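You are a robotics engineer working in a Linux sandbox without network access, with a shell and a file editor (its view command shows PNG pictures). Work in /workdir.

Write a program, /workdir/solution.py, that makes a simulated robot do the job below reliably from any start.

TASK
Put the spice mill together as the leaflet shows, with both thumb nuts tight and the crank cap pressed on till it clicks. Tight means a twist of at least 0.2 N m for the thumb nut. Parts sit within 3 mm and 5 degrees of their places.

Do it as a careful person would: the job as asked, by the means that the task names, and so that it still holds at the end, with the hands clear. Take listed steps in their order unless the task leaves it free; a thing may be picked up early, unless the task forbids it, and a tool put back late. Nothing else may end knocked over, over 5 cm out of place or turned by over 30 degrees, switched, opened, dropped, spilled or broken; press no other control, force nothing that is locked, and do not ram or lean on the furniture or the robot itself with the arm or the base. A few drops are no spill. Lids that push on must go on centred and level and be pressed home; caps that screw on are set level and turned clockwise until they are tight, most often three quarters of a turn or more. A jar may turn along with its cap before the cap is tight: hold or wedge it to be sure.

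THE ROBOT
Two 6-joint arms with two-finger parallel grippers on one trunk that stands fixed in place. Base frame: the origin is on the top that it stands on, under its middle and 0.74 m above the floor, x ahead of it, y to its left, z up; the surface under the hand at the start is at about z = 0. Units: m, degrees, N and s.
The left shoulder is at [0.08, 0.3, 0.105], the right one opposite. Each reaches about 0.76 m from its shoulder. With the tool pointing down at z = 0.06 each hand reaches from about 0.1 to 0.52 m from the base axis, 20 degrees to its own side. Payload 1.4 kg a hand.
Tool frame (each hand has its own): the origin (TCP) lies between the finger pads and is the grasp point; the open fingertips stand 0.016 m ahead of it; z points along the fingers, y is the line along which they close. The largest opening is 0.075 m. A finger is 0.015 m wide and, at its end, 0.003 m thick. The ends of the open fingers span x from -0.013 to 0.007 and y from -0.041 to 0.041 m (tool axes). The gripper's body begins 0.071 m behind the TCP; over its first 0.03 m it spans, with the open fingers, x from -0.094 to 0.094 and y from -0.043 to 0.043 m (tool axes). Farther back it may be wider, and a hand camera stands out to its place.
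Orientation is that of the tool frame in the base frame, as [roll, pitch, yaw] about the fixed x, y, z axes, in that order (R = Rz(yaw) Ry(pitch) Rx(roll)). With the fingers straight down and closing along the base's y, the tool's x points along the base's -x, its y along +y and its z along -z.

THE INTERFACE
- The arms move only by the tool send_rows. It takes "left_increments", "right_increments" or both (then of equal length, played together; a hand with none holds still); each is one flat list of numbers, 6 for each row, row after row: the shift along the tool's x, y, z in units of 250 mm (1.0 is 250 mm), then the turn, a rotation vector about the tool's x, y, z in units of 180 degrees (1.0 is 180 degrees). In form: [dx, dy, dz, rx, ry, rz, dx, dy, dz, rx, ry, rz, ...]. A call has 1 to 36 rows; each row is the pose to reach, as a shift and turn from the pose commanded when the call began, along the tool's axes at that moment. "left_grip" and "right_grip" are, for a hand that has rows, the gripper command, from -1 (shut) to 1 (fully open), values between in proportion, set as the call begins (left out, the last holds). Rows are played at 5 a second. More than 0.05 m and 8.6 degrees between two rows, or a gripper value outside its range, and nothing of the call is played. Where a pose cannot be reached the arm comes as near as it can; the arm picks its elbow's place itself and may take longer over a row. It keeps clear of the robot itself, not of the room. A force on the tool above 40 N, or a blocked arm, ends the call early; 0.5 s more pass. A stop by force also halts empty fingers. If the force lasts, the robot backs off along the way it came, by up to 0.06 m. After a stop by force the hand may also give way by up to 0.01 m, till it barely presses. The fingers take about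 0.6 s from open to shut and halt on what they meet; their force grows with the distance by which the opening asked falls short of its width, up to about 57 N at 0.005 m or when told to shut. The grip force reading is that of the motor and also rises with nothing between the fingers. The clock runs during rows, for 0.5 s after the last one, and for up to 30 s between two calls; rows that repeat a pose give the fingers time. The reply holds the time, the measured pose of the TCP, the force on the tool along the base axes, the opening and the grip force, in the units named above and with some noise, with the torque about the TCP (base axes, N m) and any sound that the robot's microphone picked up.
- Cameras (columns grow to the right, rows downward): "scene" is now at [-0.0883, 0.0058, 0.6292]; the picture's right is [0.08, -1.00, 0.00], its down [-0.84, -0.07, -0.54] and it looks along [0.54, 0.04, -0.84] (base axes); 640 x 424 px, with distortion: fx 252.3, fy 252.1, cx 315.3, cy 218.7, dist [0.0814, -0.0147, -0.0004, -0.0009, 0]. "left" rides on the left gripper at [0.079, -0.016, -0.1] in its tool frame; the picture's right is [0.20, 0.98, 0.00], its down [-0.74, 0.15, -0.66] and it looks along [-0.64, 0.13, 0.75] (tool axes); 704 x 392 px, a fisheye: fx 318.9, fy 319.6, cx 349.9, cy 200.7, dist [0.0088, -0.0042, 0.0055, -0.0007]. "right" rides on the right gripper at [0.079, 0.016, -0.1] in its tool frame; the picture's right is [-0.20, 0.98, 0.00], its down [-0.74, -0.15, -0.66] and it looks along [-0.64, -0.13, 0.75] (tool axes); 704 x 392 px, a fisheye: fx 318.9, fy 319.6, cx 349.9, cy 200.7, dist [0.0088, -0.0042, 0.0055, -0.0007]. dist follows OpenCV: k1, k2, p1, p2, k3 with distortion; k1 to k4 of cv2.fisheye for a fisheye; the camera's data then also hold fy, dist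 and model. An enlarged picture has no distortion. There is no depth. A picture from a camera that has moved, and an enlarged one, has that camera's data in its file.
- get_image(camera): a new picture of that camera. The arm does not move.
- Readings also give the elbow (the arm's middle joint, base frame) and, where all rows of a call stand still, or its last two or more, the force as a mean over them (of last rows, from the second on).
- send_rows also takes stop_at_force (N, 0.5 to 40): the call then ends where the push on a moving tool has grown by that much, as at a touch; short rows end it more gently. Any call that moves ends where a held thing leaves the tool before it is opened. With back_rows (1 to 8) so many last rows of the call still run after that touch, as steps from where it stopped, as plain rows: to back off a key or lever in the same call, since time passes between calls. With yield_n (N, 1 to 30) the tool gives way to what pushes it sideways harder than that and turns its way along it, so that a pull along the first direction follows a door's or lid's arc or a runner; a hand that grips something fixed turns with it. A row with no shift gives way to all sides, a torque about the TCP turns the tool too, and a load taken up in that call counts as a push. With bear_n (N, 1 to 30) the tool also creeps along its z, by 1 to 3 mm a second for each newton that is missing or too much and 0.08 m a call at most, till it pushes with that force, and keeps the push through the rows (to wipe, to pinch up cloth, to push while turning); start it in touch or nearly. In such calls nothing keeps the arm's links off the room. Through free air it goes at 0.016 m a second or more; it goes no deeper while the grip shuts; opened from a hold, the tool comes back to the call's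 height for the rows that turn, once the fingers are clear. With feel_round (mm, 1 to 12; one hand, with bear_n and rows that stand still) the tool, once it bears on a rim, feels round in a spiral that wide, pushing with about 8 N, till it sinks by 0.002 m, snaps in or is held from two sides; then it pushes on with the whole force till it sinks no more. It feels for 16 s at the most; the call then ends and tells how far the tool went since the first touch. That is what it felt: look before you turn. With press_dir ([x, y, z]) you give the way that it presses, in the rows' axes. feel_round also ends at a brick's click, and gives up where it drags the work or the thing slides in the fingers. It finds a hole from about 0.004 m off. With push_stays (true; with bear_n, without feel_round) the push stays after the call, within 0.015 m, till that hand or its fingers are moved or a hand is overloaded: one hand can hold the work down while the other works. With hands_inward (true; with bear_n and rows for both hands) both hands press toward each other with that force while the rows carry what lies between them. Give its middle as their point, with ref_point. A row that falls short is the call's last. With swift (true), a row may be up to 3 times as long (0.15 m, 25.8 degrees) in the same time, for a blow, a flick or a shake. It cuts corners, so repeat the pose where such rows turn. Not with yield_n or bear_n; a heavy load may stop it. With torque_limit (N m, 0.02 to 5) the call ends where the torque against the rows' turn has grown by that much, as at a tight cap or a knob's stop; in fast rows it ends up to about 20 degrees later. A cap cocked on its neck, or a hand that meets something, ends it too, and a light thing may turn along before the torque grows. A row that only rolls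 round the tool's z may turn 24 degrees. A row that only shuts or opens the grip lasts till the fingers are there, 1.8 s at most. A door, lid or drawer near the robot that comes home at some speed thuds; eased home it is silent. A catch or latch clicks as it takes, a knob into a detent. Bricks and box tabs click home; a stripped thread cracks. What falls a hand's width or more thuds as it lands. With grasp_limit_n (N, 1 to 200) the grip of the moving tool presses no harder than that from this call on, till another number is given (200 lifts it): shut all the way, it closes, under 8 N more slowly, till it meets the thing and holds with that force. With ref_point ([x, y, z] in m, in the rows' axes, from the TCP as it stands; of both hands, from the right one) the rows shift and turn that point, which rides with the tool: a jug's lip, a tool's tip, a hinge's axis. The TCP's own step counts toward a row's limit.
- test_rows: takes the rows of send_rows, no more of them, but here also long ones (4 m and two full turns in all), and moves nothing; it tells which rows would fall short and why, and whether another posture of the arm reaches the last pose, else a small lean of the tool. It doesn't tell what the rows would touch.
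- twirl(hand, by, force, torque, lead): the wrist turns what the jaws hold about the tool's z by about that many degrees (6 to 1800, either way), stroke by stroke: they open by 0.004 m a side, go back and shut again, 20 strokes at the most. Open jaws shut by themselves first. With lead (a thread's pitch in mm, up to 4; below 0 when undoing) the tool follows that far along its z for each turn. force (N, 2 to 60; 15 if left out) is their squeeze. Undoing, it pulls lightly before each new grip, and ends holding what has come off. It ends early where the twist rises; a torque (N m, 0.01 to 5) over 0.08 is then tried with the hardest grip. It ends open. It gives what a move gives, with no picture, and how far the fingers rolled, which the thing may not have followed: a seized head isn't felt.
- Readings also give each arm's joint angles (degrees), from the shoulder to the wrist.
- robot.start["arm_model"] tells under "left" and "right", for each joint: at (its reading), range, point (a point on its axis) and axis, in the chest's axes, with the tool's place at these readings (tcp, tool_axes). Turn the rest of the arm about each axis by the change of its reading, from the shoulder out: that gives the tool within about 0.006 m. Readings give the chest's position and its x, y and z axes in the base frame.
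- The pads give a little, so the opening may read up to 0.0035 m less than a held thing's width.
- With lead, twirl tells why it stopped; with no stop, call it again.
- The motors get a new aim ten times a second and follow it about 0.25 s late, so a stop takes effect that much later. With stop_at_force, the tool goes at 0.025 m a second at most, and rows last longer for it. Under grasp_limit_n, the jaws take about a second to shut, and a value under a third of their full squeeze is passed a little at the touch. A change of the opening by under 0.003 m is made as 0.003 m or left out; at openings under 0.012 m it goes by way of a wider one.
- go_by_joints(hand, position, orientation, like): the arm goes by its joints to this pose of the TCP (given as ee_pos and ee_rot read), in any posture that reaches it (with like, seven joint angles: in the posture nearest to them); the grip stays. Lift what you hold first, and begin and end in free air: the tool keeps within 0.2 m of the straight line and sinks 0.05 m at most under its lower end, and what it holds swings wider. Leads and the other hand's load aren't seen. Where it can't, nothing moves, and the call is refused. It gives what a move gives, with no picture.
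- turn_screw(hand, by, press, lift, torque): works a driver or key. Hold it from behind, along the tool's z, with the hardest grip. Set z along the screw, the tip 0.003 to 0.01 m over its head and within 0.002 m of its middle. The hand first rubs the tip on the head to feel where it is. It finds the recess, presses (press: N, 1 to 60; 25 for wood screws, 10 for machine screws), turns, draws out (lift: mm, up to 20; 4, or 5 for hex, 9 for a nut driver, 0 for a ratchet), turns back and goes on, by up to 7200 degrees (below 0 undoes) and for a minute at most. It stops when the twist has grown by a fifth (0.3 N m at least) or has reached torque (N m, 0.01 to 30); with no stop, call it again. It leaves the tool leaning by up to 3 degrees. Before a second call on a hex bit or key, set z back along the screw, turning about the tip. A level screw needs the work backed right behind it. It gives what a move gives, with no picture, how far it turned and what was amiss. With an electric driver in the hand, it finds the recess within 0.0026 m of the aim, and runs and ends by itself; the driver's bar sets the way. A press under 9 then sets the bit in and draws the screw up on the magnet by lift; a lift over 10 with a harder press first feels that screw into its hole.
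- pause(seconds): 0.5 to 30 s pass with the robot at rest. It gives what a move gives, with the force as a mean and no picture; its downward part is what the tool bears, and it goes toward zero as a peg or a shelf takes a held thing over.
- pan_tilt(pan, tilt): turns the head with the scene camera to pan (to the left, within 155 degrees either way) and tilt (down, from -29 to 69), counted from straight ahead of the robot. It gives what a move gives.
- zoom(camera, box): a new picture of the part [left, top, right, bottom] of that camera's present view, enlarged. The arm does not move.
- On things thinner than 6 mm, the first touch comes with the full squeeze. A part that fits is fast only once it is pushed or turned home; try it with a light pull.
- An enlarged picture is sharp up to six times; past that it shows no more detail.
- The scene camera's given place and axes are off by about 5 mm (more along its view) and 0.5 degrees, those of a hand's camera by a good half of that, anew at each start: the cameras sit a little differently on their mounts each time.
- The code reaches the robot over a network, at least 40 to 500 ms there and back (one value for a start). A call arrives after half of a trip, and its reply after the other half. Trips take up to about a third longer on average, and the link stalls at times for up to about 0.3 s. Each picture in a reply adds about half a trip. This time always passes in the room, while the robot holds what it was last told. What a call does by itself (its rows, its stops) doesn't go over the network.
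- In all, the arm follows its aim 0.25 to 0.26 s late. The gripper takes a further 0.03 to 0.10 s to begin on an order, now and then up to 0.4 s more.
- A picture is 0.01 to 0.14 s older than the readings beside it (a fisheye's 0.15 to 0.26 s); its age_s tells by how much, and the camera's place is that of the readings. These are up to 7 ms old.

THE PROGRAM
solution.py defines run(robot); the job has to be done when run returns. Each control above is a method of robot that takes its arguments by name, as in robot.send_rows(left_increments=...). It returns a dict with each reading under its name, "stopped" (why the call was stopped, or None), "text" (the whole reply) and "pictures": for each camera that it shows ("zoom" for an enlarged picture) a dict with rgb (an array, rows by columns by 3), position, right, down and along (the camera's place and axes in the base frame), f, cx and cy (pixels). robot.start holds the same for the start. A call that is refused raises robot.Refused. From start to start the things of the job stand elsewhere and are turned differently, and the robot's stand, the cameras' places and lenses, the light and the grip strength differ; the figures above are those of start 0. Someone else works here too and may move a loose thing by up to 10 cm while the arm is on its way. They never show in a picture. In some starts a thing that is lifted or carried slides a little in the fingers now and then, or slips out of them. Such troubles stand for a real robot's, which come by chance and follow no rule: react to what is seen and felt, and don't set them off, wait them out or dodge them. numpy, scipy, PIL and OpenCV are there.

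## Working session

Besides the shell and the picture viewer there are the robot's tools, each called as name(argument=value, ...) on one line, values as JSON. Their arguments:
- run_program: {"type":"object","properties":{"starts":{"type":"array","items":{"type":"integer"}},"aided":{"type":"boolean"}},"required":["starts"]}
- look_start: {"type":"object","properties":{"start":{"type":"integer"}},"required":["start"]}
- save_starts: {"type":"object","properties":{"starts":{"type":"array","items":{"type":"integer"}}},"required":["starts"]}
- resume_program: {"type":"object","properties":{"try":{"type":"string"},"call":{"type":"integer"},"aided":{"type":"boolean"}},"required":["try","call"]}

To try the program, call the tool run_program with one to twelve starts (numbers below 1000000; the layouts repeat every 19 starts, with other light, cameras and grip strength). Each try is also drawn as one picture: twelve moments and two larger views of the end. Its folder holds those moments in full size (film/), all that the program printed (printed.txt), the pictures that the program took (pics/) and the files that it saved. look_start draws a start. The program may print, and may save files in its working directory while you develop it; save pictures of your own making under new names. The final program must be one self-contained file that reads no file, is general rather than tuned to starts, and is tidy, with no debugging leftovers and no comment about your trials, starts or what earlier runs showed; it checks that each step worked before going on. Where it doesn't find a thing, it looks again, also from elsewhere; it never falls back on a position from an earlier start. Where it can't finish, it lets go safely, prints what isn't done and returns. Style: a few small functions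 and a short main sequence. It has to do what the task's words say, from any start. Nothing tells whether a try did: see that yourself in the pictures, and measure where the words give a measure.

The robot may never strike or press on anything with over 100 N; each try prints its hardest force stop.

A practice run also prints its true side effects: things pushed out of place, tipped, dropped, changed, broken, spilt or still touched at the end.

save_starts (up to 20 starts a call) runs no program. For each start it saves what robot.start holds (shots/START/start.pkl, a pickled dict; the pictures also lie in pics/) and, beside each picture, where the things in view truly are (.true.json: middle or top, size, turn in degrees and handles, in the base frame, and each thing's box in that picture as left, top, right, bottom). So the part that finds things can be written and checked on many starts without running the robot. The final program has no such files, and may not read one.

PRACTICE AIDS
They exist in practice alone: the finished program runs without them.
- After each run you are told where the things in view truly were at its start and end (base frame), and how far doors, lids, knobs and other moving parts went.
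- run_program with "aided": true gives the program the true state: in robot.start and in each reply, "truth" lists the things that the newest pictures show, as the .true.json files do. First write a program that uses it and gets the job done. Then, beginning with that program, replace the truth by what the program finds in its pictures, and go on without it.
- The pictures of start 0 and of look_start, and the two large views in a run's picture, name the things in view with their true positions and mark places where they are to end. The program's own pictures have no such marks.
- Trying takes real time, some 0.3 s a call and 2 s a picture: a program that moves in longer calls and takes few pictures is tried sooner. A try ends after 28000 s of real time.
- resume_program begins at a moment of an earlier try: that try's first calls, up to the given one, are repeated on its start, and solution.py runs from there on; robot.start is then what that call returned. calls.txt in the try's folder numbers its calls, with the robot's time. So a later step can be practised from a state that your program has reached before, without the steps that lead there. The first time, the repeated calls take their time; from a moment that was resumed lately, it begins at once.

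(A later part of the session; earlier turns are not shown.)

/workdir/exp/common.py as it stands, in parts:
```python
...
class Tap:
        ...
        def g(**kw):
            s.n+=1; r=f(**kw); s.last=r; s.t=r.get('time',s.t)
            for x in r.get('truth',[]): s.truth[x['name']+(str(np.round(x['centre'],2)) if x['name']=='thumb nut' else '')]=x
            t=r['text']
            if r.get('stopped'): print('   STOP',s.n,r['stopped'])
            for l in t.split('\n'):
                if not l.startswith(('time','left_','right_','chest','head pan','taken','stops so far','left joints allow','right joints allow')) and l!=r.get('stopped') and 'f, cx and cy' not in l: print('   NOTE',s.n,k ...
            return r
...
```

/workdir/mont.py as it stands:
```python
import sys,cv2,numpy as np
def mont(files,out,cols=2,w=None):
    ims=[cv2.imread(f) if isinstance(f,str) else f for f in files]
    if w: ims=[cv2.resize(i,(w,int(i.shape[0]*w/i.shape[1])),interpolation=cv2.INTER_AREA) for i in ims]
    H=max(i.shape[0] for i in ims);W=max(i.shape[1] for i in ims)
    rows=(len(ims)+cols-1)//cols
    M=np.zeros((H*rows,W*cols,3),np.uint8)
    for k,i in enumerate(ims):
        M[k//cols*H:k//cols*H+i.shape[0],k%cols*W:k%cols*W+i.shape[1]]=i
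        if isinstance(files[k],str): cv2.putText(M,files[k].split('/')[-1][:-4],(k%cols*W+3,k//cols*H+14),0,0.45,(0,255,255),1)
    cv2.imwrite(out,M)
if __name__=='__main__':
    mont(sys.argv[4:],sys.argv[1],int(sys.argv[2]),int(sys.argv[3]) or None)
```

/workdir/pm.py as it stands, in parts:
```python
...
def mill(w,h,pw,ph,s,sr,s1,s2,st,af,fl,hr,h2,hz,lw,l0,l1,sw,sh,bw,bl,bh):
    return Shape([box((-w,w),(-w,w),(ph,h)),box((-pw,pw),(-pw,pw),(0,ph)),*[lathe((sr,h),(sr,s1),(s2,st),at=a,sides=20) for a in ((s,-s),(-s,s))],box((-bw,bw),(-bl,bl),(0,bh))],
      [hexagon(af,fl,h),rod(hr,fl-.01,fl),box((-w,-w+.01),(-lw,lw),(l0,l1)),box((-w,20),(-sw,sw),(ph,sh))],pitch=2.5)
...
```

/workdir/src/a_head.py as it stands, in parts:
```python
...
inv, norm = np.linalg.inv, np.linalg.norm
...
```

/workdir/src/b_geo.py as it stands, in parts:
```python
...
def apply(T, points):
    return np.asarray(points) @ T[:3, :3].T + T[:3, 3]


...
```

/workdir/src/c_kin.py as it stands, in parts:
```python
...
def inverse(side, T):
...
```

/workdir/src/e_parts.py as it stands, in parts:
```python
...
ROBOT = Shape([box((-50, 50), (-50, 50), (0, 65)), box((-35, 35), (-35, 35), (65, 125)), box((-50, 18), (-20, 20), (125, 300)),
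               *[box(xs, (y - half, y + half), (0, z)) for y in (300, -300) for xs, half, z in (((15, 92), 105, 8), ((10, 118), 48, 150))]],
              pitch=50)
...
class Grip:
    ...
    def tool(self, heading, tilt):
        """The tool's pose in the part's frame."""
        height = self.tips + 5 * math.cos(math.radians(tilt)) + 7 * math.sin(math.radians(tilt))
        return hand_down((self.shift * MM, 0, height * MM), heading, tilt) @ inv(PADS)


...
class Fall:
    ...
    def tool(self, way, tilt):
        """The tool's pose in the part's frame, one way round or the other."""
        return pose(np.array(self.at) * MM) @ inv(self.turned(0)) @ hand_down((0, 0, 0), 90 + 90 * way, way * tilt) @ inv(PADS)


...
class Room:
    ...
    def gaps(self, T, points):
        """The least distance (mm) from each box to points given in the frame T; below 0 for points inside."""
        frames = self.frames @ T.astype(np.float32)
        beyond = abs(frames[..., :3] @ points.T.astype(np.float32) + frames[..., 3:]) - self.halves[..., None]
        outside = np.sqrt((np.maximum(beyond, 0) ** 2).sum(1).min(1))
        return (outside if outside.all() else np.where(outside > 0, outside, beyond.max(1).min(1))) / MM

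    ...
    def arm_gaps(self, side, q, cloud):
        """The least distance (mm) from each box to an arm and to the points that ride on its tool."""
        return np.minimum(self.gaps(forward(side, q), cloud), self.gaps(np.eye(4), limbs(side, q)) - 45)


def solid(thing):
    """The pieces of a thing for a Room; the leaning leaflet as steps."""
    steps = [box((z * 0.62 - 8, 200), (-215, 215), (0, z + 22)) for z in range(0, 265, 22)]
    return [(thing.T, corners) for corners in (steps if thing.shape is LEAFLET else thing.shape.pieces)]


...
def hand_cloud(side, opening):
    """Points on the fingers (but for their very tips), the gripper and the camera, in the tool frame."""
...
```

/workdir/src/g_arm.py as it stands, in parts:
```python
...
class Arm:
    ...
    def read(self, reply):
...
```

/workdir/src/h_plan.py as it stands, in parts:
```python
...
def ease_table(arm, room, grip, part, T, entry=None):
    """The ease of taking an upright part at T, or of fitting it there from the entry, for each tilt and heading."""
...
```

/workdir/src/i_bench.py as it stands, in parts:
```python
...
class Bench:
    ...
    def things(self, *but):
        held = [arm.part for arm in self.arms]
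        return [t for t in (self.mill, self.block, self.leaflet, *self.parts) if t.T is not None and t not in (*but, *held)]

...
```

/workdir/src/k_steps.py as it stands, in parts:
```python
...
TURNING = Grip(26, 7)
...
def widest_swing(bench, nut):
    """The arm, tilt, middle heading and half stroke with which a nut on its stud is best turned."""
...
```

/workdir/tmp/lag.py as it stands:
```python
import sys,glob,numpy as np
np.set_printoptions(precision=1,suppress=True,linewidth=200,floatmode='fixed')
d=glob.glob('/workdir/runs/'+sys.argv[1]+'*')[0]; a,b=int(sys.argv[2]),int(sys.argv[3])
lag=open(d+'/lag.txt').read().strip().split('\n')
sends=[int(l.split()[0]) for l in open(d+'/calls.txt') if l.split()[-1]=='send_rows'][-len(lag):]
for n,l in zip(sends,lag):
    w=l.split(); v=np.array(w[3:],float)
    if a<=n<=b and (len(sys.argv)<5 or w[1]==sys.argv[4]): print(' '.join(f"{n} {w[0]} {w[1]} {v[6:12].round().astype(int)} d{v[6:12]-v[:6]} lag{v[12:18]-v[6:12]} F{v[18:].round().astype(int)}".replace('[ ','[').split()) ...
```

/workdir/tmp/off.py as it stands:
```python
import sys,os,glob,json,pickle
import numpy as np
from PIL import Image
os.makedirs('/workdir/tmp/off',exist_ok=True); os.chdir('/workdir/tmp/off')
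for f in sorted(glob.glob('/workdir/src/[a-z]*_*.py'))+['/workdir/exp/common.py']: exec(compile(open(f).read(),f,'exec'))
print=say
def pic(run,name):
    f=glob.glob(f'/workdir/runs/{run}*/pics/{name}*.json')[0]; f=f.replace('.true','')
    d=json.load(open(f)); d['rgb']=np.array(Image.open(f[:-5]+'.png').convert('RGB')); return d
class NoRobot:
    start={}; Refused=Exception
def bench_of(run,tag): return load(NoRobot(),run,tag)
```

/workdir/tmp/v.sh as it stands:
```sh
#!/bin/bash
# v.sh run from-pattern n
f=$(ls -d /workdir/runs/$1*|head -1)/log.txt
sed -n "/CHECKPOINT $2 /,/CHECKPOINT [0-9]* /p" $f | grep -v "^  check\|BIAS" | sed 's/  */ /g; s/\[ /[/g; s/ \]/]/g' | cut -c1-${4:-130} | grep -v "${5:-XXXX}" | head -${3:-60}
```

View /workdir/tmp/a.png

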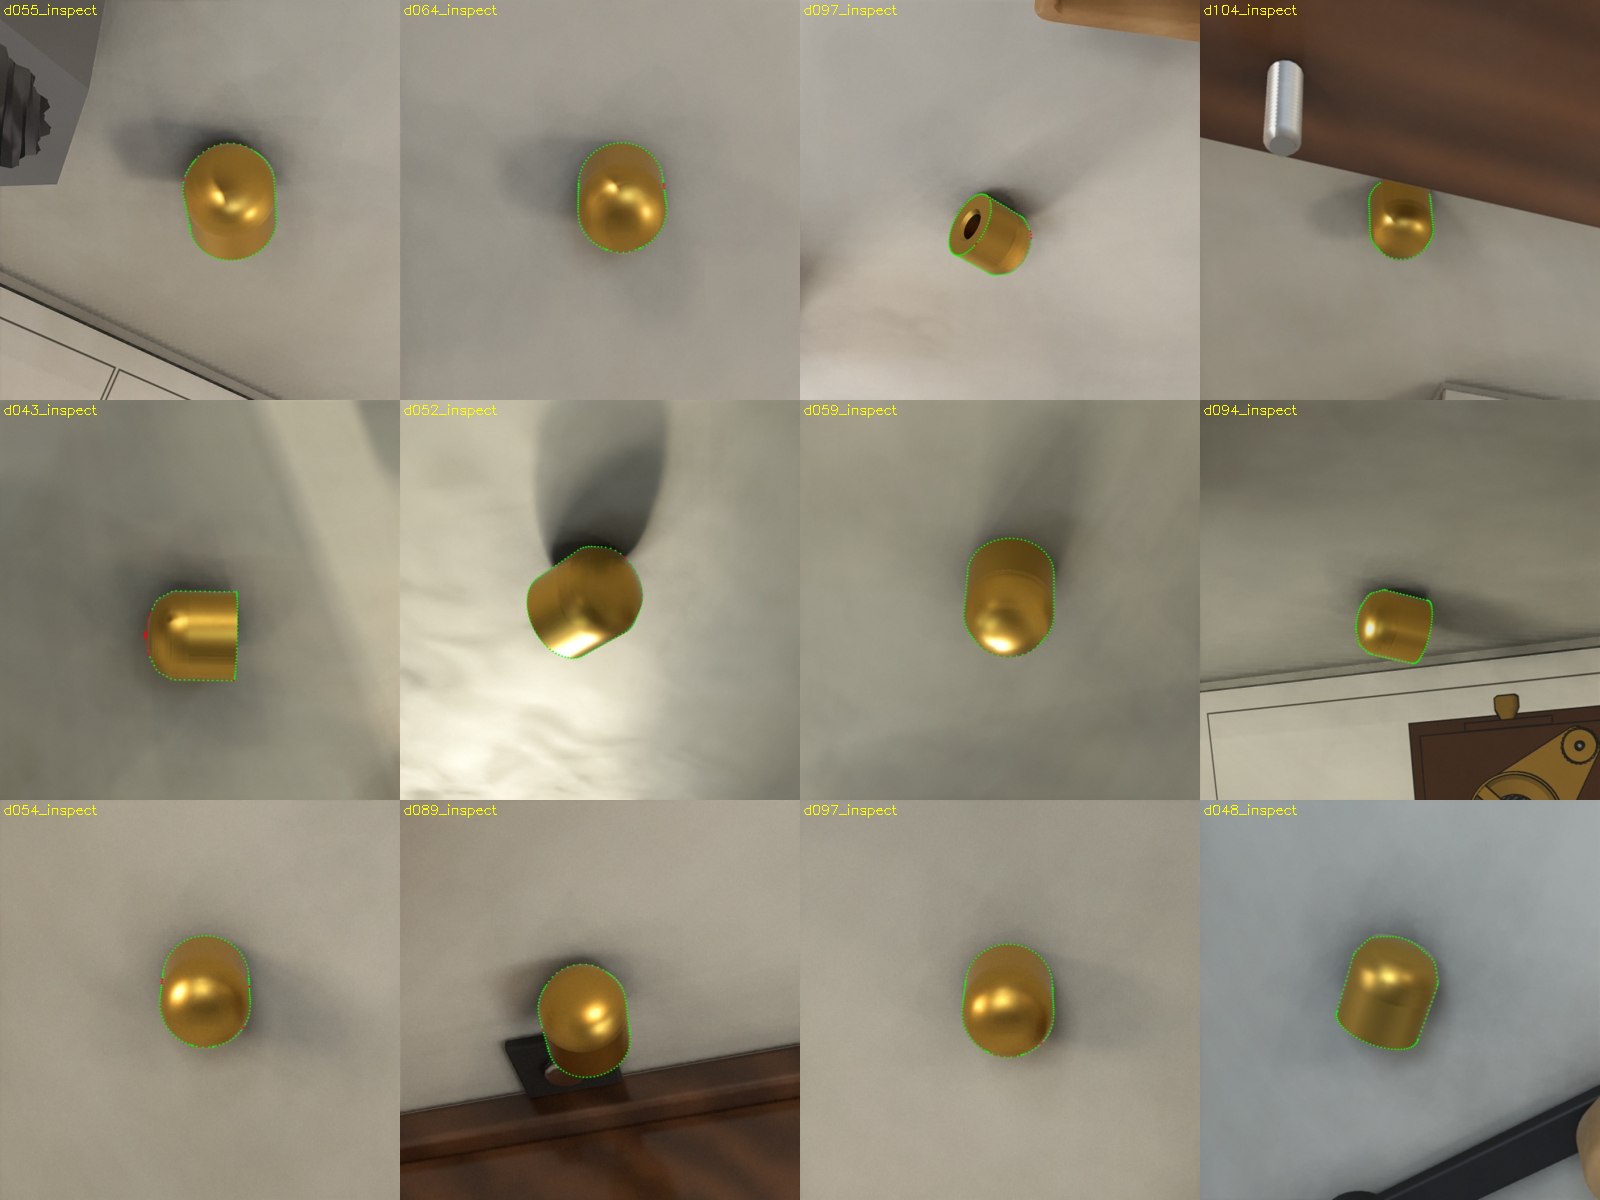

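```bash
cd /workdir && bash tmp/v.sh 053_start24 3 70 200 "^ *\(advance\|align\|dip\|far\|near\|at \)" | head -48; python3 tmp/lag.py 053_start24 440 536 | grep follow | awk '{print}' | cut -c1-150 | head -24
```

```text
CHECKPOINT 3 352 t 683.6
plan thumb nut 8.3 right26 8 15
 spot thumb nut 0.80 [-4.26 -2.83 -2.78 -0.1 0.31 -0.53] #99
 spot thumb nut 0.85 [-0.43 -0.11 0.09 -0.12 0.06 -0.09] #100
 hold thumb nut 25.1 53.9N 0.90 [1.98 0.01 -0.91 0.1 0.4 -0.01] [-0.56 -0.01 12.3] #101
 hold thumb nut 25.1 54.2N 0.90 [0.19 0.06 -0.33 0.08 0.1 -0.09] [-0.35 0.04 11.98] #102
 sight 0.74 [-3.24 4.63 0.65 -0.17 -0.21 0.24] #103
 sight 0.77 [-0.69 2.43 0.1 -0.5 -0.35 -0.23] #104
 sight 0.76 [-0.37 2.14 -0.44 -0.45 -0.23 -0.3] #105
 sight 0.78 [-0.63 2.27 0.19 -0.42 -0.26 -0.18] #106
swing [(6.5, 'left', 8, 330, 15), (8.0, 'left', 8, 315, 30), (8.6, 'left', 8, 315, 45), (8.3, 'left', 8, 315, 60), (8.2, 'left', 8, 315, 75), (6.5, 'right', 24, 75, 15), (8.0, 'right', 24, 90, 30), (7
route margin -15.905817985534668
 sight 0.99 [-0.96 4.12 0.45 -0.46 -0.56 -0.24] #107
 spot thumb nut 0.81 [-0.02 -0.13 3.01 -0.42 0.22 -0.08] #108
 sight 0.86 [-0.5 3.81 0.77 -0.52 -0.53 -0.19] #109
 sight 0.81 [-0.59 2.74 0.31 -0.03 -0.43 -0.31] #110
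 ribs 0.87 [-0.87 -0.55 5.97] 25.4 ribs 0.86 [-0.82 0.62 6.79] 25.4 turned 7.1 0.99
 ribs 0.88 [0.29 -0.8 5.62] 25.4 ribs 0.83 [0.74 -0.75 6.36] 25.4 turned -7.3 0.98
 ribs 0.84 [-0.36 0.11 5.2] 24.8 ribs 0.81 [-0.49 0.65 5.9] 24.8 turned -4.0 0.99
 ribs 0.84 [-0.92 -0.19 6.11] 25.4 ribs 0.85 [-0.42 0.77 5.51] 25.4 turned -6.9 0.94
 ribs 0.85 [-0.83 -0.42 5.27] 25.1 ribs 0.87 [-0.38 0.53 5.28] 25.1 turned -7.3 0.91
 ribs 0.87 [-1.57 -0.43 4.05] 24.8 ribs 0.86 [-0.73 0.51 4.77] 24.8 turned 7.5 0.93
 ribs 0.86 [-2.04 -0.66 3.67] 25.4 ribs 0.89 [-0.59 0.49 4.43] 25.4 turned 7.4 0.92
 ribs 0.87 [-2.05 -0.9 3.58] 24.8 ribs 0.89 [-0.75 0.47 4.12] 24.8 turned 7.1 0.89
 ribs 0.88 [-1.88 -0.9 2.52] 25.1 ribs 0.89 [-0.67 0.6 3.46] 25.1 turned -7.4 0.83
 ribs 0.87 [-1.53 -1.13 3.54] 25.4 ribs 0.87 [0.15 -0.2 3.] 25.4 turned 7.1 0.82
 ribs 0.87 [-1.6 -1.46 2.83] 25.1 ribs 0.83 [1.14 -1.26 2.4] 25.1 turned 6.5 0.69
 ribs 0.90 [-1.76 -0.75 2.59] 24.5 ribs 0.87 [0.9 -1.22 2.21] 24.5 turned -7.4 0.72
 ribs 0.85 [-1.49 -1.12 2.48] 24.8 ribs 0.85 [1.16 -1.4 1.78] 24.8 turned 7.4 0.53
 ribs 0.87 [-1.6 -1.12 1.69] 25.1 ribs 0.84 [0.71 -0.92 1.42] 25.1 turned -5.9 0.38
 ribs 0.77 [1.58 -1.89 1.08] 0.0Mishap: the thumb nut is not in the fingers.
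 NOTE 563 send_rows right hand out of reach, approached as far as the arm can: row 9 (row 9: joint 4 at its end (1 is at the shoulder); short by 0.024 m and 4.0 degrees) {'right hand out of reach, app
Mishap: the right arm was stopped (right hand out of reach, approached as far as the arm can).
swing [(6.5, 'left', 8, 330, 15), (8.0, 'left', 8, 315, 30), (8.6, 'left', 8, 315, 45), (8.3, 'left', 8, 315, 60), (8.2, 'left', 8, 315, 75), (6.5, 'right', 24, 75, 15), (8.0, 'right', 32, 90, 30), (5
 sight 0.93 [0.48 -0.53 -1.32 -0.15 -0.65 0.13] #111
 spot thumb nut 0.75 [-0.46 0.8 -1.89 -0.58 1.29 0.08] #112
 sight 0.93 [0.02 1.81 -1.74 0.05 -0.06 0.15] #113
 sight 0.86 [-1.01 1.09 -2.21 -0.05 -0.9 -0.22] #114
 ribs 0.71 [-2.04 -0.58 1.54] 24.5 ribs 0.72 [-4.15 -0.78 2.66] 24.5 turned -5.9 0.22
 ribs 0.72 [-4.13 -1.27 3.25] 24.5 ribs 0.73 [-3.82 -1.76 2.4] 24.8 turned -0.2 0.99
 ribs 0.69 [-3.94 -1.63 2.6] 24.8 turned -0.1 0.99
 sight 0.84 [0.7 1.88 -1.98 0.09 -0.29 0.31] #115
 spot thumb nut 0.76 [-0.5 -0.72 1.97 -1.56 -0.22 0.21] #116
 confirm thumb nut True [-0.5 -0.72 1.97 -1.56 -0.22 0.21]
CHECKPOINT 4 597 t 1117.1
440 follow -1 [39 34 64 80 98 85] d[-4.5 0.2 -0.3 3.5 17.1 148.0] lag[-0.3 -1.8 1.7 0.2 0.8 1.7] F[4 5 2]
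443 follow -1 [43 34 63 78 80 -71] d[ 4.3 -0.1 -0.3 -2.9 -17.8 -155.5] lag[ 1.1 -2.2 2.6 3.9 0.5 -20.1] F[13 17 9]
449 follow -1 [43 33 64 76 81 -62] d[-0.1 0.0 0.0 -1.5 0.6 7.9] lag[0.2 0.2 0.6 -1.0 1.4 1.2] F[0 0 0]
451 follow -1 [39 33 65 79 98 85] d[-4.4 -0.6 1.1 2.6 17.4 147.7] lag[-0.4 -0.8 1.2 1.5 0.7 1.2] F[4 4 4]
454 follow -1 [43 34 64 77 80 -70] d[ 4.0 0.8 -1.0 -2.3 -17.7 -155.3] lag[ 1.4 -2.1 2.9 4.7 0.2 -20.9] F[16 18 9]
460 follow -1 [43 34 64 77 82 -62] d[-0.2 -0.1 0.0 -1.5 0.7 8.0] lag[0.0 0.2 0.7 -0.9 1.8 1.0] F[0 0 -1]
462 follow -1 [39 34 65 80 98 85] d[-4.2 -0.7 1.3 2.5 16.0 146.8] lag[-0.5 -1.7 1.8 2.0 1.9 1.3] F[5 6 3]
465 follow -1 [43 34 64 77 80 -70] d[ 3.6 0.0 -0.3 -3.0 -17.7 -154.8] lag[ 1.6 -2.2 2.8 6.1 0.6 -21.3] F[17 19 10]
471 follow -1 [43 34 64 77 81 -61] d[-0.4 -0.1 0.0 -1.5 0.6 8.0] lag[0.2 -0.6 1.7 -1.0 1.8 1.1] F[4 4 3]
473 follow -1 [39 33 65 80 98 86] d[-3.7 -0.8 1.5 2.6 17.0 146.7] lag[-0.6 -1.5 1.3 2.9 1.6 0.9] F[6 6 3]
476 follow -1 [43 34 64 77 80 -69] d[ 3.6 0.6 -1.5 -2.3 -17.9 -155.1] lag[ 1.6 -2.6 3.5 6.1 0.5 -21.4] F[17 18 10]
482 follow -1 [43 34 64 77 81 -60] d[-0.2 0.0 0.0 -1.5 0.7 8.0] lag[0.0 -0.1 1.0 -0.9 1.7 1.1] F[1 0 0]
484 follow -1 [39 33 65 80 98 86] d[-4.0 -1.0 1.6 2.5 16.6 145.9] lag[-0.6 -1.4 1.3 3.0 1.5 0.9] F[7 7 4]
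487 follow -1 [43 34 64 77 80 -68] d[ 3.7 0.6 -1.3 -2.1 -17.6 -154.0] lag[ 1.5 -2.5 3.3 6.4 0.3 -22.5] F[16 20 9]
493 follow -1 [43 34 64 77 82 -59] d[-0.3 -0.1 0.0 -1.6 0.8 8.0] lag[0.0 0.3 0.7 -0.8 2.8 1.0] F[3 4 3]
495 follow -1 [39 33 65 80 99 86] d[-3.7 -0.8 1.4 2.9 16.7 144.6] lag[-0.9 -1.4 1.3 3.0 2.1 0.9] F[5 7 2]
498 follow -1 [43 34 64 77 80 -67] d[ 3.2 0.5 -1.0 -3.2 -18.7 -153.1] lag[ 1.6 -2.4 2.9 6.8 0.2 -23.4] F[16 18 7]
504 follow -1 [43 34 64 76 82 -58] d[-0.2 0.0 0.1 -1.6 1.0 8.0] lag[-0.0 0.2 0.5 -0.7 4.2 1.0] F[2 2 2]
506 follow -1 [40 34 65 80 99 86] d[-3.6 -0.3 0.5 3.9 16.5 143.2] lag[-1.0 -1.7 1.6 2.6 3.4 0.8] F[5 8 2]
509 follow -1 [43 33 65 76 81 -64] d[ 3.0 -0.3 0.1 -4.8 -19.1 -150.3] lag[ 1.7 -2.0 2.2 7.8 -0.2 -26.3] F[18 22 9]
515 follow -1 [43 34 65 75 84 -55] d[-0.1 0.1 0.0 -1.5 1.5 8.1] lag[-0.0 0.7 -0.1 -0.7 5.0 0.8] F[-3 -2 0]
517 follow -1 [40 34 64 80 100 86] d[-3.5 0.3 -0.6 5.0 16.0 140.9] lag[-1.3 -2.0 2.1 2.3 3.9 0.9] F[5 8 4]
520 follow -1 [43 34 64 76 81 -64] d[ 2.8 -0.2 -0.1 -3.9 -20.0 -149.9] lag[ 1.5 -2.4 2.9 7.0 -0.2 -26.6] F[16 22 8]
526 follow -1 [43 34 64 76 83 -55] d[-0.2 0.1 0.0 -1.5 1.5 8.0] lag[-0.2 0.3 0.4 -0.7 4.7 0.8] F[-3 0 0]
```

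```bash
cd /workdir && cat > tmp/r4.py <<'E'
exec(open('/workdir/tmp/off.py').read())
b=bench_of('053_start24','3'); nut=b.nuts[0]; nut.T=b.mill.T@nut.seat
print([ (t.name,apply(inv(b.mill.T),t.T[:3,3])*1000) for t in b.things()])
arm,tilt,middle,half=widest_swing(b,nut); print(arm.name,tilt,middle,half,arm.usual_offset)
room=b.room(arm,nut)
names=['MAST']+['robot']*len(ROBOT.pieces)+['limb']*11+['hand','sh','sh','top','wall']+[t.name+str(i) for t in b.things(nut) for i,_ in enumerate(solid(t))]
for h in range(middle+half,middle-half-1,-15):
    T=nut.T@TURNING.tool(h,tilt); q=inverse(arm.side,T); g=room.room.arm_gaps(arm.side,q,hand_cloud(arm.side,40))
    o=np.argsort(g)[:4]; print(h,(q-arm.usual_offset).round(),[(names[i],round(g[i],1)) for i in o])
E
python3 tmp/r4.py | cut -c1-600; rm -f tmp/a.png; python3 mont.py tmp/a.png 2 700 runs/053_start24/d109* runs/053_start24/d110*
```

```text
[('mill', array([0., 0., 0.])), ('block', array([ 79.08, 323.4 ,  -0.  ])), ('leaflet', array([183.86, 233.45,   1.15])), ('drawer', array([-70.99,  -0.36,   8.13])), ('ring burr', array([-0.31, -0.11, 60.91])), ('spindle', array([ 0.53,  0.48, 51.17])), ('hopper', array([-0.44,  0.54, 74.04])), ('thumb nut', array([ 50.9, -50.9,  76.6])), ('thumb nut', array([-187.56, -121.25,   -0.  ])), ('crank', array([   6.2 , -270.35,   -0.  ])), ('crank cap', array([-72.76, 332.74,  -0.  ]))]
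swing [(6.5, 'left', 8, 330, 15), (8.0, 'left', 8, 315, 30), (8.6, 'left', 8, 315, 45), (8.3, 'left', 8, 315, 60), (8.2, 'left', 8, 315, 75), (6.5, 'right', 24, 75, 15), (7.3, 'right', 16, 75, 30), (7.2, 'right', 8, 15, 45), (6.6, 'right', 8, 15, 60)]
left 8 315 45 [-0.82  0.35  0.61  3.57  1.15 -0.91]
360 [45. 41. 52. 76. 95. 46.] [('hopper1', np.float32(7.2)), ('hopper0', np.float32(15.7)), ('mill3', np.float32(17.4)), ('ring burr0', np.float32(19.0))]
345 [45. 41. 52. 75. 93. 32.] [('hopper1', np.float32(11.4)), ('hopper0', np.float32(15.6)), ('mill3', np.float32(16.9)), ('mill0', np.float32(19.5))]
330 [46. 42. 51. 75. 91. 17.] [('hopper0', np.float32(15.6)), ('spindle4', np.float32(16.3)), ('mill3', np.float32(16.8)), ('hopper1', np.float32(17.5))]
315 [46. 42. 51. 75. 89.  3.] [('spindle4', np.float32(11.3)), ('hopper0', np.float32(15.6)), ('mill3', np.float32(17.0)), ('mill0', np.float32(19.5))]
300 [ 47.  42.  51.  75.  87. -11.] [('spindle4', np.float32(11.8)), ('hopper0', np.float32(15.5)), ('mill3', np.float32(16.8)), ('hopper1', np.float32(17.5))]
285 [ 48.  42.  52.  75.  85. -25.] [('hopper1', np.float32(11.4)), ('spindle4', np.float32(14.0)), ('hopper0', np.float32(15.6)), ('mill3', np.float32(16.9))]
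270 [ 48.  41.  52.  76.  84. -40.] [('hopper1', np.float32(7.3)), ('hopper0', np.float32(15.6)), ('mill3', np.float32(17.4)), ('spindle4', np.float32(18.2))]
```

View /workdir/tmp/a.png

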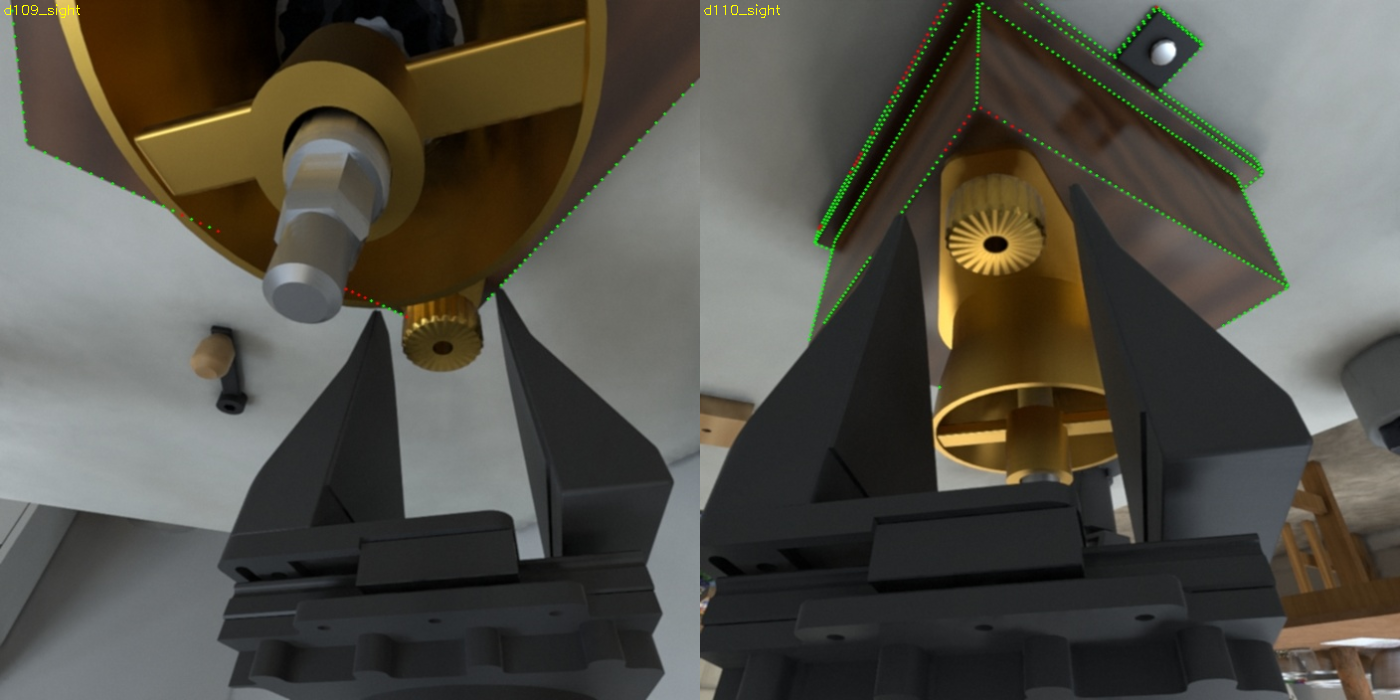

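```bash
cd /workdir && grep "^swing" runs/053_start24/log.txt | cut -c1-500; bash tmp/v.sh 053_start24 2 200 150 | grep -v "^ *\(advance\|align\|dip\|far\|near\|at \|sight\|hold\)" | head -40;  sed -n "/CHECKPOINT 3 /,/^plan/p" runs/053_start24/log.txt
```

```text
swing [(6.5, 'left', 8, 330, 15), (8.0, 'left', 8, 315, 30), (8.6, 'left', 8, 315, 45), (8.3, 'left', 8, 315, 60), (8.2, 'left', 8, 315, 75), (6.5, 'right', 24, 75, 15), (8.0, 'right', 24, 90, 30), (7.2, 'right', 8, 15, 45), (7.7, 'right', 8, 15, 60), (8.1, 'right', 8, 30, 75), (9.4, 'right', 8, 45, 90)]
swing [(6.5, 'left', 8, 330, 15), (8.0, 'left', 8, 315, 30), (8.6, 'left', 8, 315, 45), (8.3, 'left', 8, 315, 60), (8.2, 'left', 8, 315, 75), (6.5, 'right', 24, 75, 15), (8.0, 'right', 32, 90, 30), (5.9, 'right', 8, 15, 45), (7.1, 'right', 8, 15, 60)]
swing [(6.5, 'left', 16, 315, 15), (8.0, 'left', 24, 315, 30), (9.5, 'left', 24, 315, 45), (11.0, 'left', 24, 315, 60), (12.5, 'left', 24, 315, 75), (11.2, 'left', 16, 315, 90), (6.5, 'right', 24, 15, 15), (5.0, 'right', 24, 15, 30), (6.1, 'right', 8, 60, 45), (6.5, 'right', 8, 60, 60)]
CHECKPOINT 2 268 t 529.0
plan hopper 2.0 right21 32 -90
 spot hopper 0.15 [-19.95 -3.14 8.25 0.31 0.85 -2.2] #79
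Mishap: the hopper is not where it was.
TRUE hopper (array([505., -116., 32.]), 165.0, 0)
 hopper [-0. -0. -1.] share 0.89 evidence 269 heading 166
 hopper [0.33 0.94 0.03] share 0.36 evidence -54 heading -0
 hopper [-0.33 0.94 0.03] share 0.38 evidence -35 heading -179
 hopper [0.01 0. -1.] share 0.89 shown 1.00 filled 0.90 of patch 1.00
 patch [0.51 -0.11] 2330 hopper #80
FOUND hopper (array([500., -106., 31.]), 1) call 280
plan hopper 1.8 right21 32 -120
 spot hopper 0.82 [-2.57 -2.52 -2.36 0.13 0.72 0.28] #81
 spot hopper 0.80 [-0.47 -0.04 -0.3 0. -0. -0.02] #82
DROP hopper call 294 lean 52 [455.98 -214.01 80.73]
CHECKPOINT drop3_1 294 t 588.3
TRUE hopper (array([517., -190., 32.]), 62.0, 0)
 hopper [-0. -0. -1.] share 0.87 evidence 294 heading 64
 hopper [0.33 0.94 0.03] share 0.44 evidence -3 heading -99
 hopper [-0.33 0.94 0.03] share 0.36 evidence -57 heading 121
 hopper [-0. -0. -1.] share 0.87 shown 1.00 filled 0.90 of patch 0.99
 patch [0.53 -0.18] 2850 hopper #84
FOUND hopper (array([514., -180., 31.]), 0) call 299
plan hopper 2.1 right21 32 -45
 spot hopper 0.87 [-2.35 -3.9 -3.34 -0.5 0.14 -0.05] #85
 spot hopper 0.85 [-0.49 -0.27 -0.51 0. 0.04 -0.01] #86
 shake [0.01 -1.37 -0.18 -0.39 0.1 0.27] [-0.5 1.6 3.4]
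 spot hopper 0.77 [-0.45 0.53 0.84 0.53 -0.4 0.14] #98
 confirm hopper True [-0.45 0.53 0.84 0.53 -0.4 0.14]
CHECKPOINT 3 352 t 683.6
CHECKPOINT 3 352 t 683.6
  check block shown 1.00 share 0.90
  check thumb nut shown 1.00 share 0.67
  check thumb nut shown 1.00 share 0.74
  check crank shown 1.00 share 0.87
  check crank cap shown 0.99 share 0.97
plan thumb nut 8.3 right26 8 15
```

```bash
cd /workdir && sed -i 's/^arm,tilt,middle,half=/for a in b.arms: a.mishaps=[]\narm,tilt,middle,half=/; s/range(middle+half,middle-half-1,-15)/range(middle+half,middle+20,-5)/; s/round(g\[i\],1)/round(float(g[i]),1)/' tmp/r4.py; python3 tmp/r4.py | tail -n +3 | cut -c1-200; python3 tmp/lag.py 053_start24 425 446 | cut -c1-150; grep -h "^swing" runs/050*/log.txt runs/053*/log.txt | python3 -c "
import sys
for l in sys.stdin:
    o=eval(l[6:]); print(max(o,key=lambda x:x[0]),end=' ')"
```

```text
left 8 315 45 [-0.82  0.35  0.61  3.57  1.15 -0.91]
360 [45. 41. 52. 76. 95. 46.] [('hopper1', 7.2), ('hopper0', 15.7), ('mill3', 17.4), ('ring burr0', 19.0)]
355 [45. 41. 52. 76. 94. 42.] [('hopper1', 8.4), ('hopper0', 15.7), ('mill3', 17.2), ('mill0', 19.5)]
350 [45. 41. 52. 76. 94. 37.] [('hopper1', 9.7), ('hopper0', 15.6), ('mill3', 17.0), ('mill0', 19.5)]
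345 [45. 41. 52. 75. 93. 32.] [('hopper1', 11.4), ('hopper0', 15.6), ('mill3', 16.9), ('mill0', 19.5)]
340 [46. 42. 52. 75. 92. 27.] [('hopper1', 13.2), ('hopper0', 15.6), ('mill3', 16.8), ('mill0', 19.5)]
425 grip -1 [44 34 64 82 80 -91] d[-0.1 0.0 -0.1 0.0 -0.1 -0.5] lag[0.2 2.2 0.7 -0.5 1.9 -0.5] F[-2 -2 5]
427 follow -1 [44 34 64 81 80 -87] d[-0.1 0.0 -0.1 -0.7 -0.4 3.8] lag[0.4 1.1 -0.2 -1.9 1.3 5.3] F[-1 -7 0]
429 follow -1 [39 33 64 80 98 85] d[-4.8 -0.2 0.3 -1.0 18.3 172.0] lag[-0.4 -1.5 1.3 0.5 0.5 1.4] F[5 4 3]
430 relax -1 [39 33 64 80 98 85] d[0.2 0.0 0.1 0.0 -0.1 0.2] lag[-0.1 -0.2 0.1 -0.1 0.3 -0.0] F[0 0 -1]
431 grip -1 [39 33 64 80 98 85] d[0.0 0.0 0.0 0.0 0.1 0.0] lag[-0.1 -0.2 0.1 -0.1 0.2 -0.0] F[1 0 0]
432 follow -1 [43 33 64 77 80 -71] d[ 4.2 0.0 -0.3 -2.7 -17.9 -156.0] lag[ 1.1 -2.0 2.2 4.0 0.1 -20.0] F[14 17 9]
433 settle -1 [43 34 64 77 80 -70] d[-0.2 0.1 0.1 -0.4 -0.3 0.8] lag[1.6 2.7 0.3 2.7 3.1 -5.6] F[6 2 7]
434 settle -1 [43 34 64 77 80 -70] d[0.0 0.0 -0.1 0.1 0.1 0.0] lag[1.7 -0.1 2.3 1.8 3.1 -5.4] F[9 5 6]
435 settle -1 [43 34 64 77 80 -70] d[0.0 0.0 0.0 0.0 0.0 0.0] lag[1.9 -0.2 2.6 1.7 3.2 -5.6] F[8 3 7]
436 grip -1 [44 34 64 78 80 -71] d[0.4 0.0 0.1 1.2 0.2 -0.8] lag[1.5 -0.2 2.5 0.5 3.0 -4.8] F[6 4 7]
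438 follow -1 [43 34 64 77 81 -63] d[-0.2 0.0 0.0 -1.4 0.5 7.5] lag[0.2 0.2 0.2 -1.1 1.3 1.6] F[-2 -3 -2]
440 follow -1 [39 34 64 80 98 85] d[-4.5 0.2 -0.3 3.5 17.1 148.0] lag[-0.3 -1.8 1.7 0.2 0.8 1.7] F[4 5 2]
441 relax -1 [39 34 64 80 98 85] d[0.1 0.0 0.1 0.0 -0.1 0.2] lag[-0.0 -0.2 0.2 -0.2 0.2 -0.1] F[1 1 1]
442 grip -1 [39 34 64 80 98 85] d[0.0 0.0 0.0 0.0 0.0 -0.1] lag[-0.0 -0.2 0.2 -0.2 0.2 -0.0] F[2 3 1]
443 follow -1 [43 34 63 78 80 -71] d[ 4.3 -0.1 -0.3 -2.9 -17.8 -155.5] lag[ 1.1 -2.2 2.6 3.9 0.5 -20.1] F[13 17 9]
444 settle -1 [43 34 64 77 80 -70] d[-0.2 0.0 0.3 -0.6 -0.2 1.0] lag[1.7 -0.1 2.3 2.0 3.2 -6.0] F[13 8 10]
445 settle -1 [43 34 64 77 80 -70] d[0.0 -0.1 0.2 -0.1 0.0 0.2] lag[1.8 -0.1 2.6 2.0 3.3 -5.7] F[11 6 10]
446 settle -1 [43 33 64 77 80 -70] d[0.0 -0.2 0.2 -0.1 0.0 0.0] lag[2.0 0.1 3.0 2.2 3.5 -5.7] F[12 7 11]
(8.4, 'left', 8, 315, 75) (12.5, 'left', 16, 315, 75) (10.9, 'right', 0, 0, 60) (12.5, 'left', 24, 315, 75) (10.1, 'right', 8, 0, 75) (12.5, 'left', 24, 315, 75) (9.6, 'right', 0, 0, 60) (12.5, 'left', 16, 315, 75) (9.5, 'right', 8, 0, 75) (11.0, 'left', 24, 300, 60) (10.4, 'right', 0, 0, 60) (12.9, 'left', 16, 315, 90) (12.5, 'right', 0, 345, 75) (8.6, 'right', 8, 15, 60) (12.5, 'left', 24, 315, 75) (10.8, 'left', 24, 330, 60) (9.2, 'right', 8, 0, 75) (12.5, 'left', 24, 315, 75) (9.0, 'right', 8, 15, 60) (12.5, 'left', 24, 315, 75) (10.6, 'left', 8, 315, 90) (11.0, 'left', 24, 330, 60) (10.1, 'left', 16, 315, 60) (7.7, 'right', 8, 30, 75) (12.5, 'left', 16, 315, 75) (9.4, 'right', 8, 45, 90) (8.6, 'left', 8, 315, 45) (12.5, 'left', 24, 315, 75) (10.8, 'left', 8, 0, 75) (10.6, 'left', 0, 90, 60) 
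```

```bash
cd /workdir && cat >> tmp/r4.py <<'E'
arm=b.arms[1]; room=b.room(arm,nut); print(arm.offset,arm.usual_offset)
print(ease_table(arm,room,TURNING,nut,nut.T,(0,0,10))[1].round(1))
for h in range(140,80,-5):
    T=nut.T@TURNING.tool(h,8); q=inverse(arm.side,T); g=room.room.arm_gaps(arm.side,q,hand_cloud(arm.side,36))
    o=np.argsort(g)[:3]; print(h,(q-arm.usual_offset).round(),[(names[i],round(float(g[i]),1)) for i in o], room.gaps(q,hand_cloud(arm.side,36)).min())
E
python3 tmp/r4.py | tail -n 14 | cut -c1-250
```

```text
[ 1.63 -0.08  0.88  0.24  0.82 -1.57] [ 1.01  0.12  0.47  0.61  0.17 -2.08]
[  4.2   2.7   3.2   5.7   8.9   4.8   0.6   1.8   2.   -0.8  -3.6  -8.6 -31.9 -55.3 -78.7 -95.4 -72.  -48.6 -25.3  -4.9  -2.2   0.6   3.3   5.8]
140 [ 44.  34.  65.  81.  82. -94.] [('spindle4', 7.5), ('hopper1', 9.8), ('mill3', 15.0)] 7.4965053
135 [ 44.  34.  65.  80.  82. -89.] [('spindle4', 9.8), ('hopper1', 11.0), ('mill3', 15.1)] 9.83078
130 [ 44.  34.  65.  80.  82. -84.] [('hopper1', 10.0), ('spindle4', 13.5), ('mill3', 15.0)] 10.013539
125 [ 44.  34.  64.  79.  82. -79.] [('hopper1', 9.1), ('spindle4', 10.8), ('mill3', 14.9)] 9.11282
120 [ 44.  34.  64.  79.  82. -74.] [('spindle4', 7.7), ('hopper1', 8.5), ('spindle3', 14.3)] 7.6528354
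115 [ 44.  34.  64.  78.  82. -69.] [('spindle4', 6.5), ('hopper1', 8.0), ('spindle3', 12.2)] 6.481857
110 [ 44.  35.  64.  77.  82. -64.] [('spindle4', 6.7), ('hopper1', 7.8), ('spindle3', 12.2)] 6.655455
105 [ 44.  35.  63.  77.  83. -59.] [('spindle4', 6.4), ('hopper1', 7.6), ('spindle3', 14.4)] 6.4144163
100 [ 44.  35.  63.  76.  83. -54.] [('spindle4', 6.6), ('hopper1', 7.6), ('spindle3', 15.1)] 6.6080585
95 [ 44.  35.  63.  76.  84. -49.] [('spindle4', 5.1), ('hopper1', 7.6), ('spindle3', 14.2)] 5.072056
90 [ 44.  35.  63.  76.  84. -45.] [('spindle4', 5.0), ('hopper1', 7.8), ('spindle3', 14.2)] 5.0244956
85 [ 44.  35.  62.  75.  84. -40.] [('spindle4', 6.0), ('hopper1', 8.2), ('spindle3', 13.2)] 6.015369
```

```bash
cd /workdir && python3 - <<'E'
import glob,numpy as np,collections
rows=collections.defaultdict(list)
for f in glob.glob('runs/05*/lag.txt'):
    for i,l in enumerate(open(f)):
        w=l.split()
        if len(w)<24: continue
        v=np.array(w[3:],float); lag=v[12:18]-v[6:12]
        rows[w[0]].append((abs(lag).max(),int(abs(lag).argmax()),f[5:-8],i))
for k,v in rows.items():
    v.sort(reverse=True); print(k,len(v),[ (round(float(a),1),j,f) for a,j,f,i in v if f!='053_start24'][:7])
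E
```

```text
follow 3317 [(6.5, 2, '053_start22'), (5.4, 5, '050_start8'), (5.4, 5, '050_start15'), (5.2, 5, '050_start11'), (5.1, 5, '050_start15'), (5.0, 5, '050_start18'), (5.0, 5, '050_start15')]
wake 50 [(2.6, 3, '053_start21'), (2.6, 3, '052_start21'), (2.4, 3, '053_start7'), (2.4, 3, '052_start20'), (2.4, 3, '051_start24'), (2.4, 3, '051_start20'), (2.3, 3, '053_start10')]
travel 2342 [(5.3, 0, '053_start22'), (3.9, 0, '050_start11'), (3.9, 3, '053_start20'), (3.7, 3, '053_start22'), (3.3, 2, '051_start24'), (3.3, 3, '051_start24'), (3.2, 3, '053_start22')]
settle 3222 [(4.2, 3, '050_start9'), (3.9, 3, '050_start9'), (3.9, 3, '050_start9'), (3.8, 3, '050_start9'), (3.7, 3, '050_start9'), (3.7, 3, '050_start9'), (3.4, 3, '053_start22')]
grip 1463 [(2.6, 3, '050_start8'), (2.5, 3, '050_start8'), (2.4, 1, '050_start11'), (2.3, 3, '050_start8'), (2.3, 1, '050_start11'), (2.3, 1, '050_start11'), (2.3, 1, '050_start11')]
relax 659 [(1.2, 5, '050_start18'), (1.0, 4, '050_start14'), (0.9, 3, '050_start8'), (0.9, 5, '050_start11'), (0.9, 3, '050_start8'), (0.9, 5, '053_start22'), (0.9, 3, '050_start8')]
press 161 [(12.6, 3, '050_start12'), (11.1, 3, '050_start12'), (9.6, 3, '053_start7'), (9.4, 3, '050_start12'), (8.9, 4, '053_start21'), (8.6, 4, '050_start18'), (8.6, 4, '050_start14')]
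dip 382 [(3.1, 1, '050_start13'), (3.0, 1, '050_start13'), (3.0, 1, '050_start12'), (2.8, 1, '050_start14'), (2.8, 1, '050_start12'), (2.8, 3, '050_start9'), (2.7, 1, '050_start13')]
```

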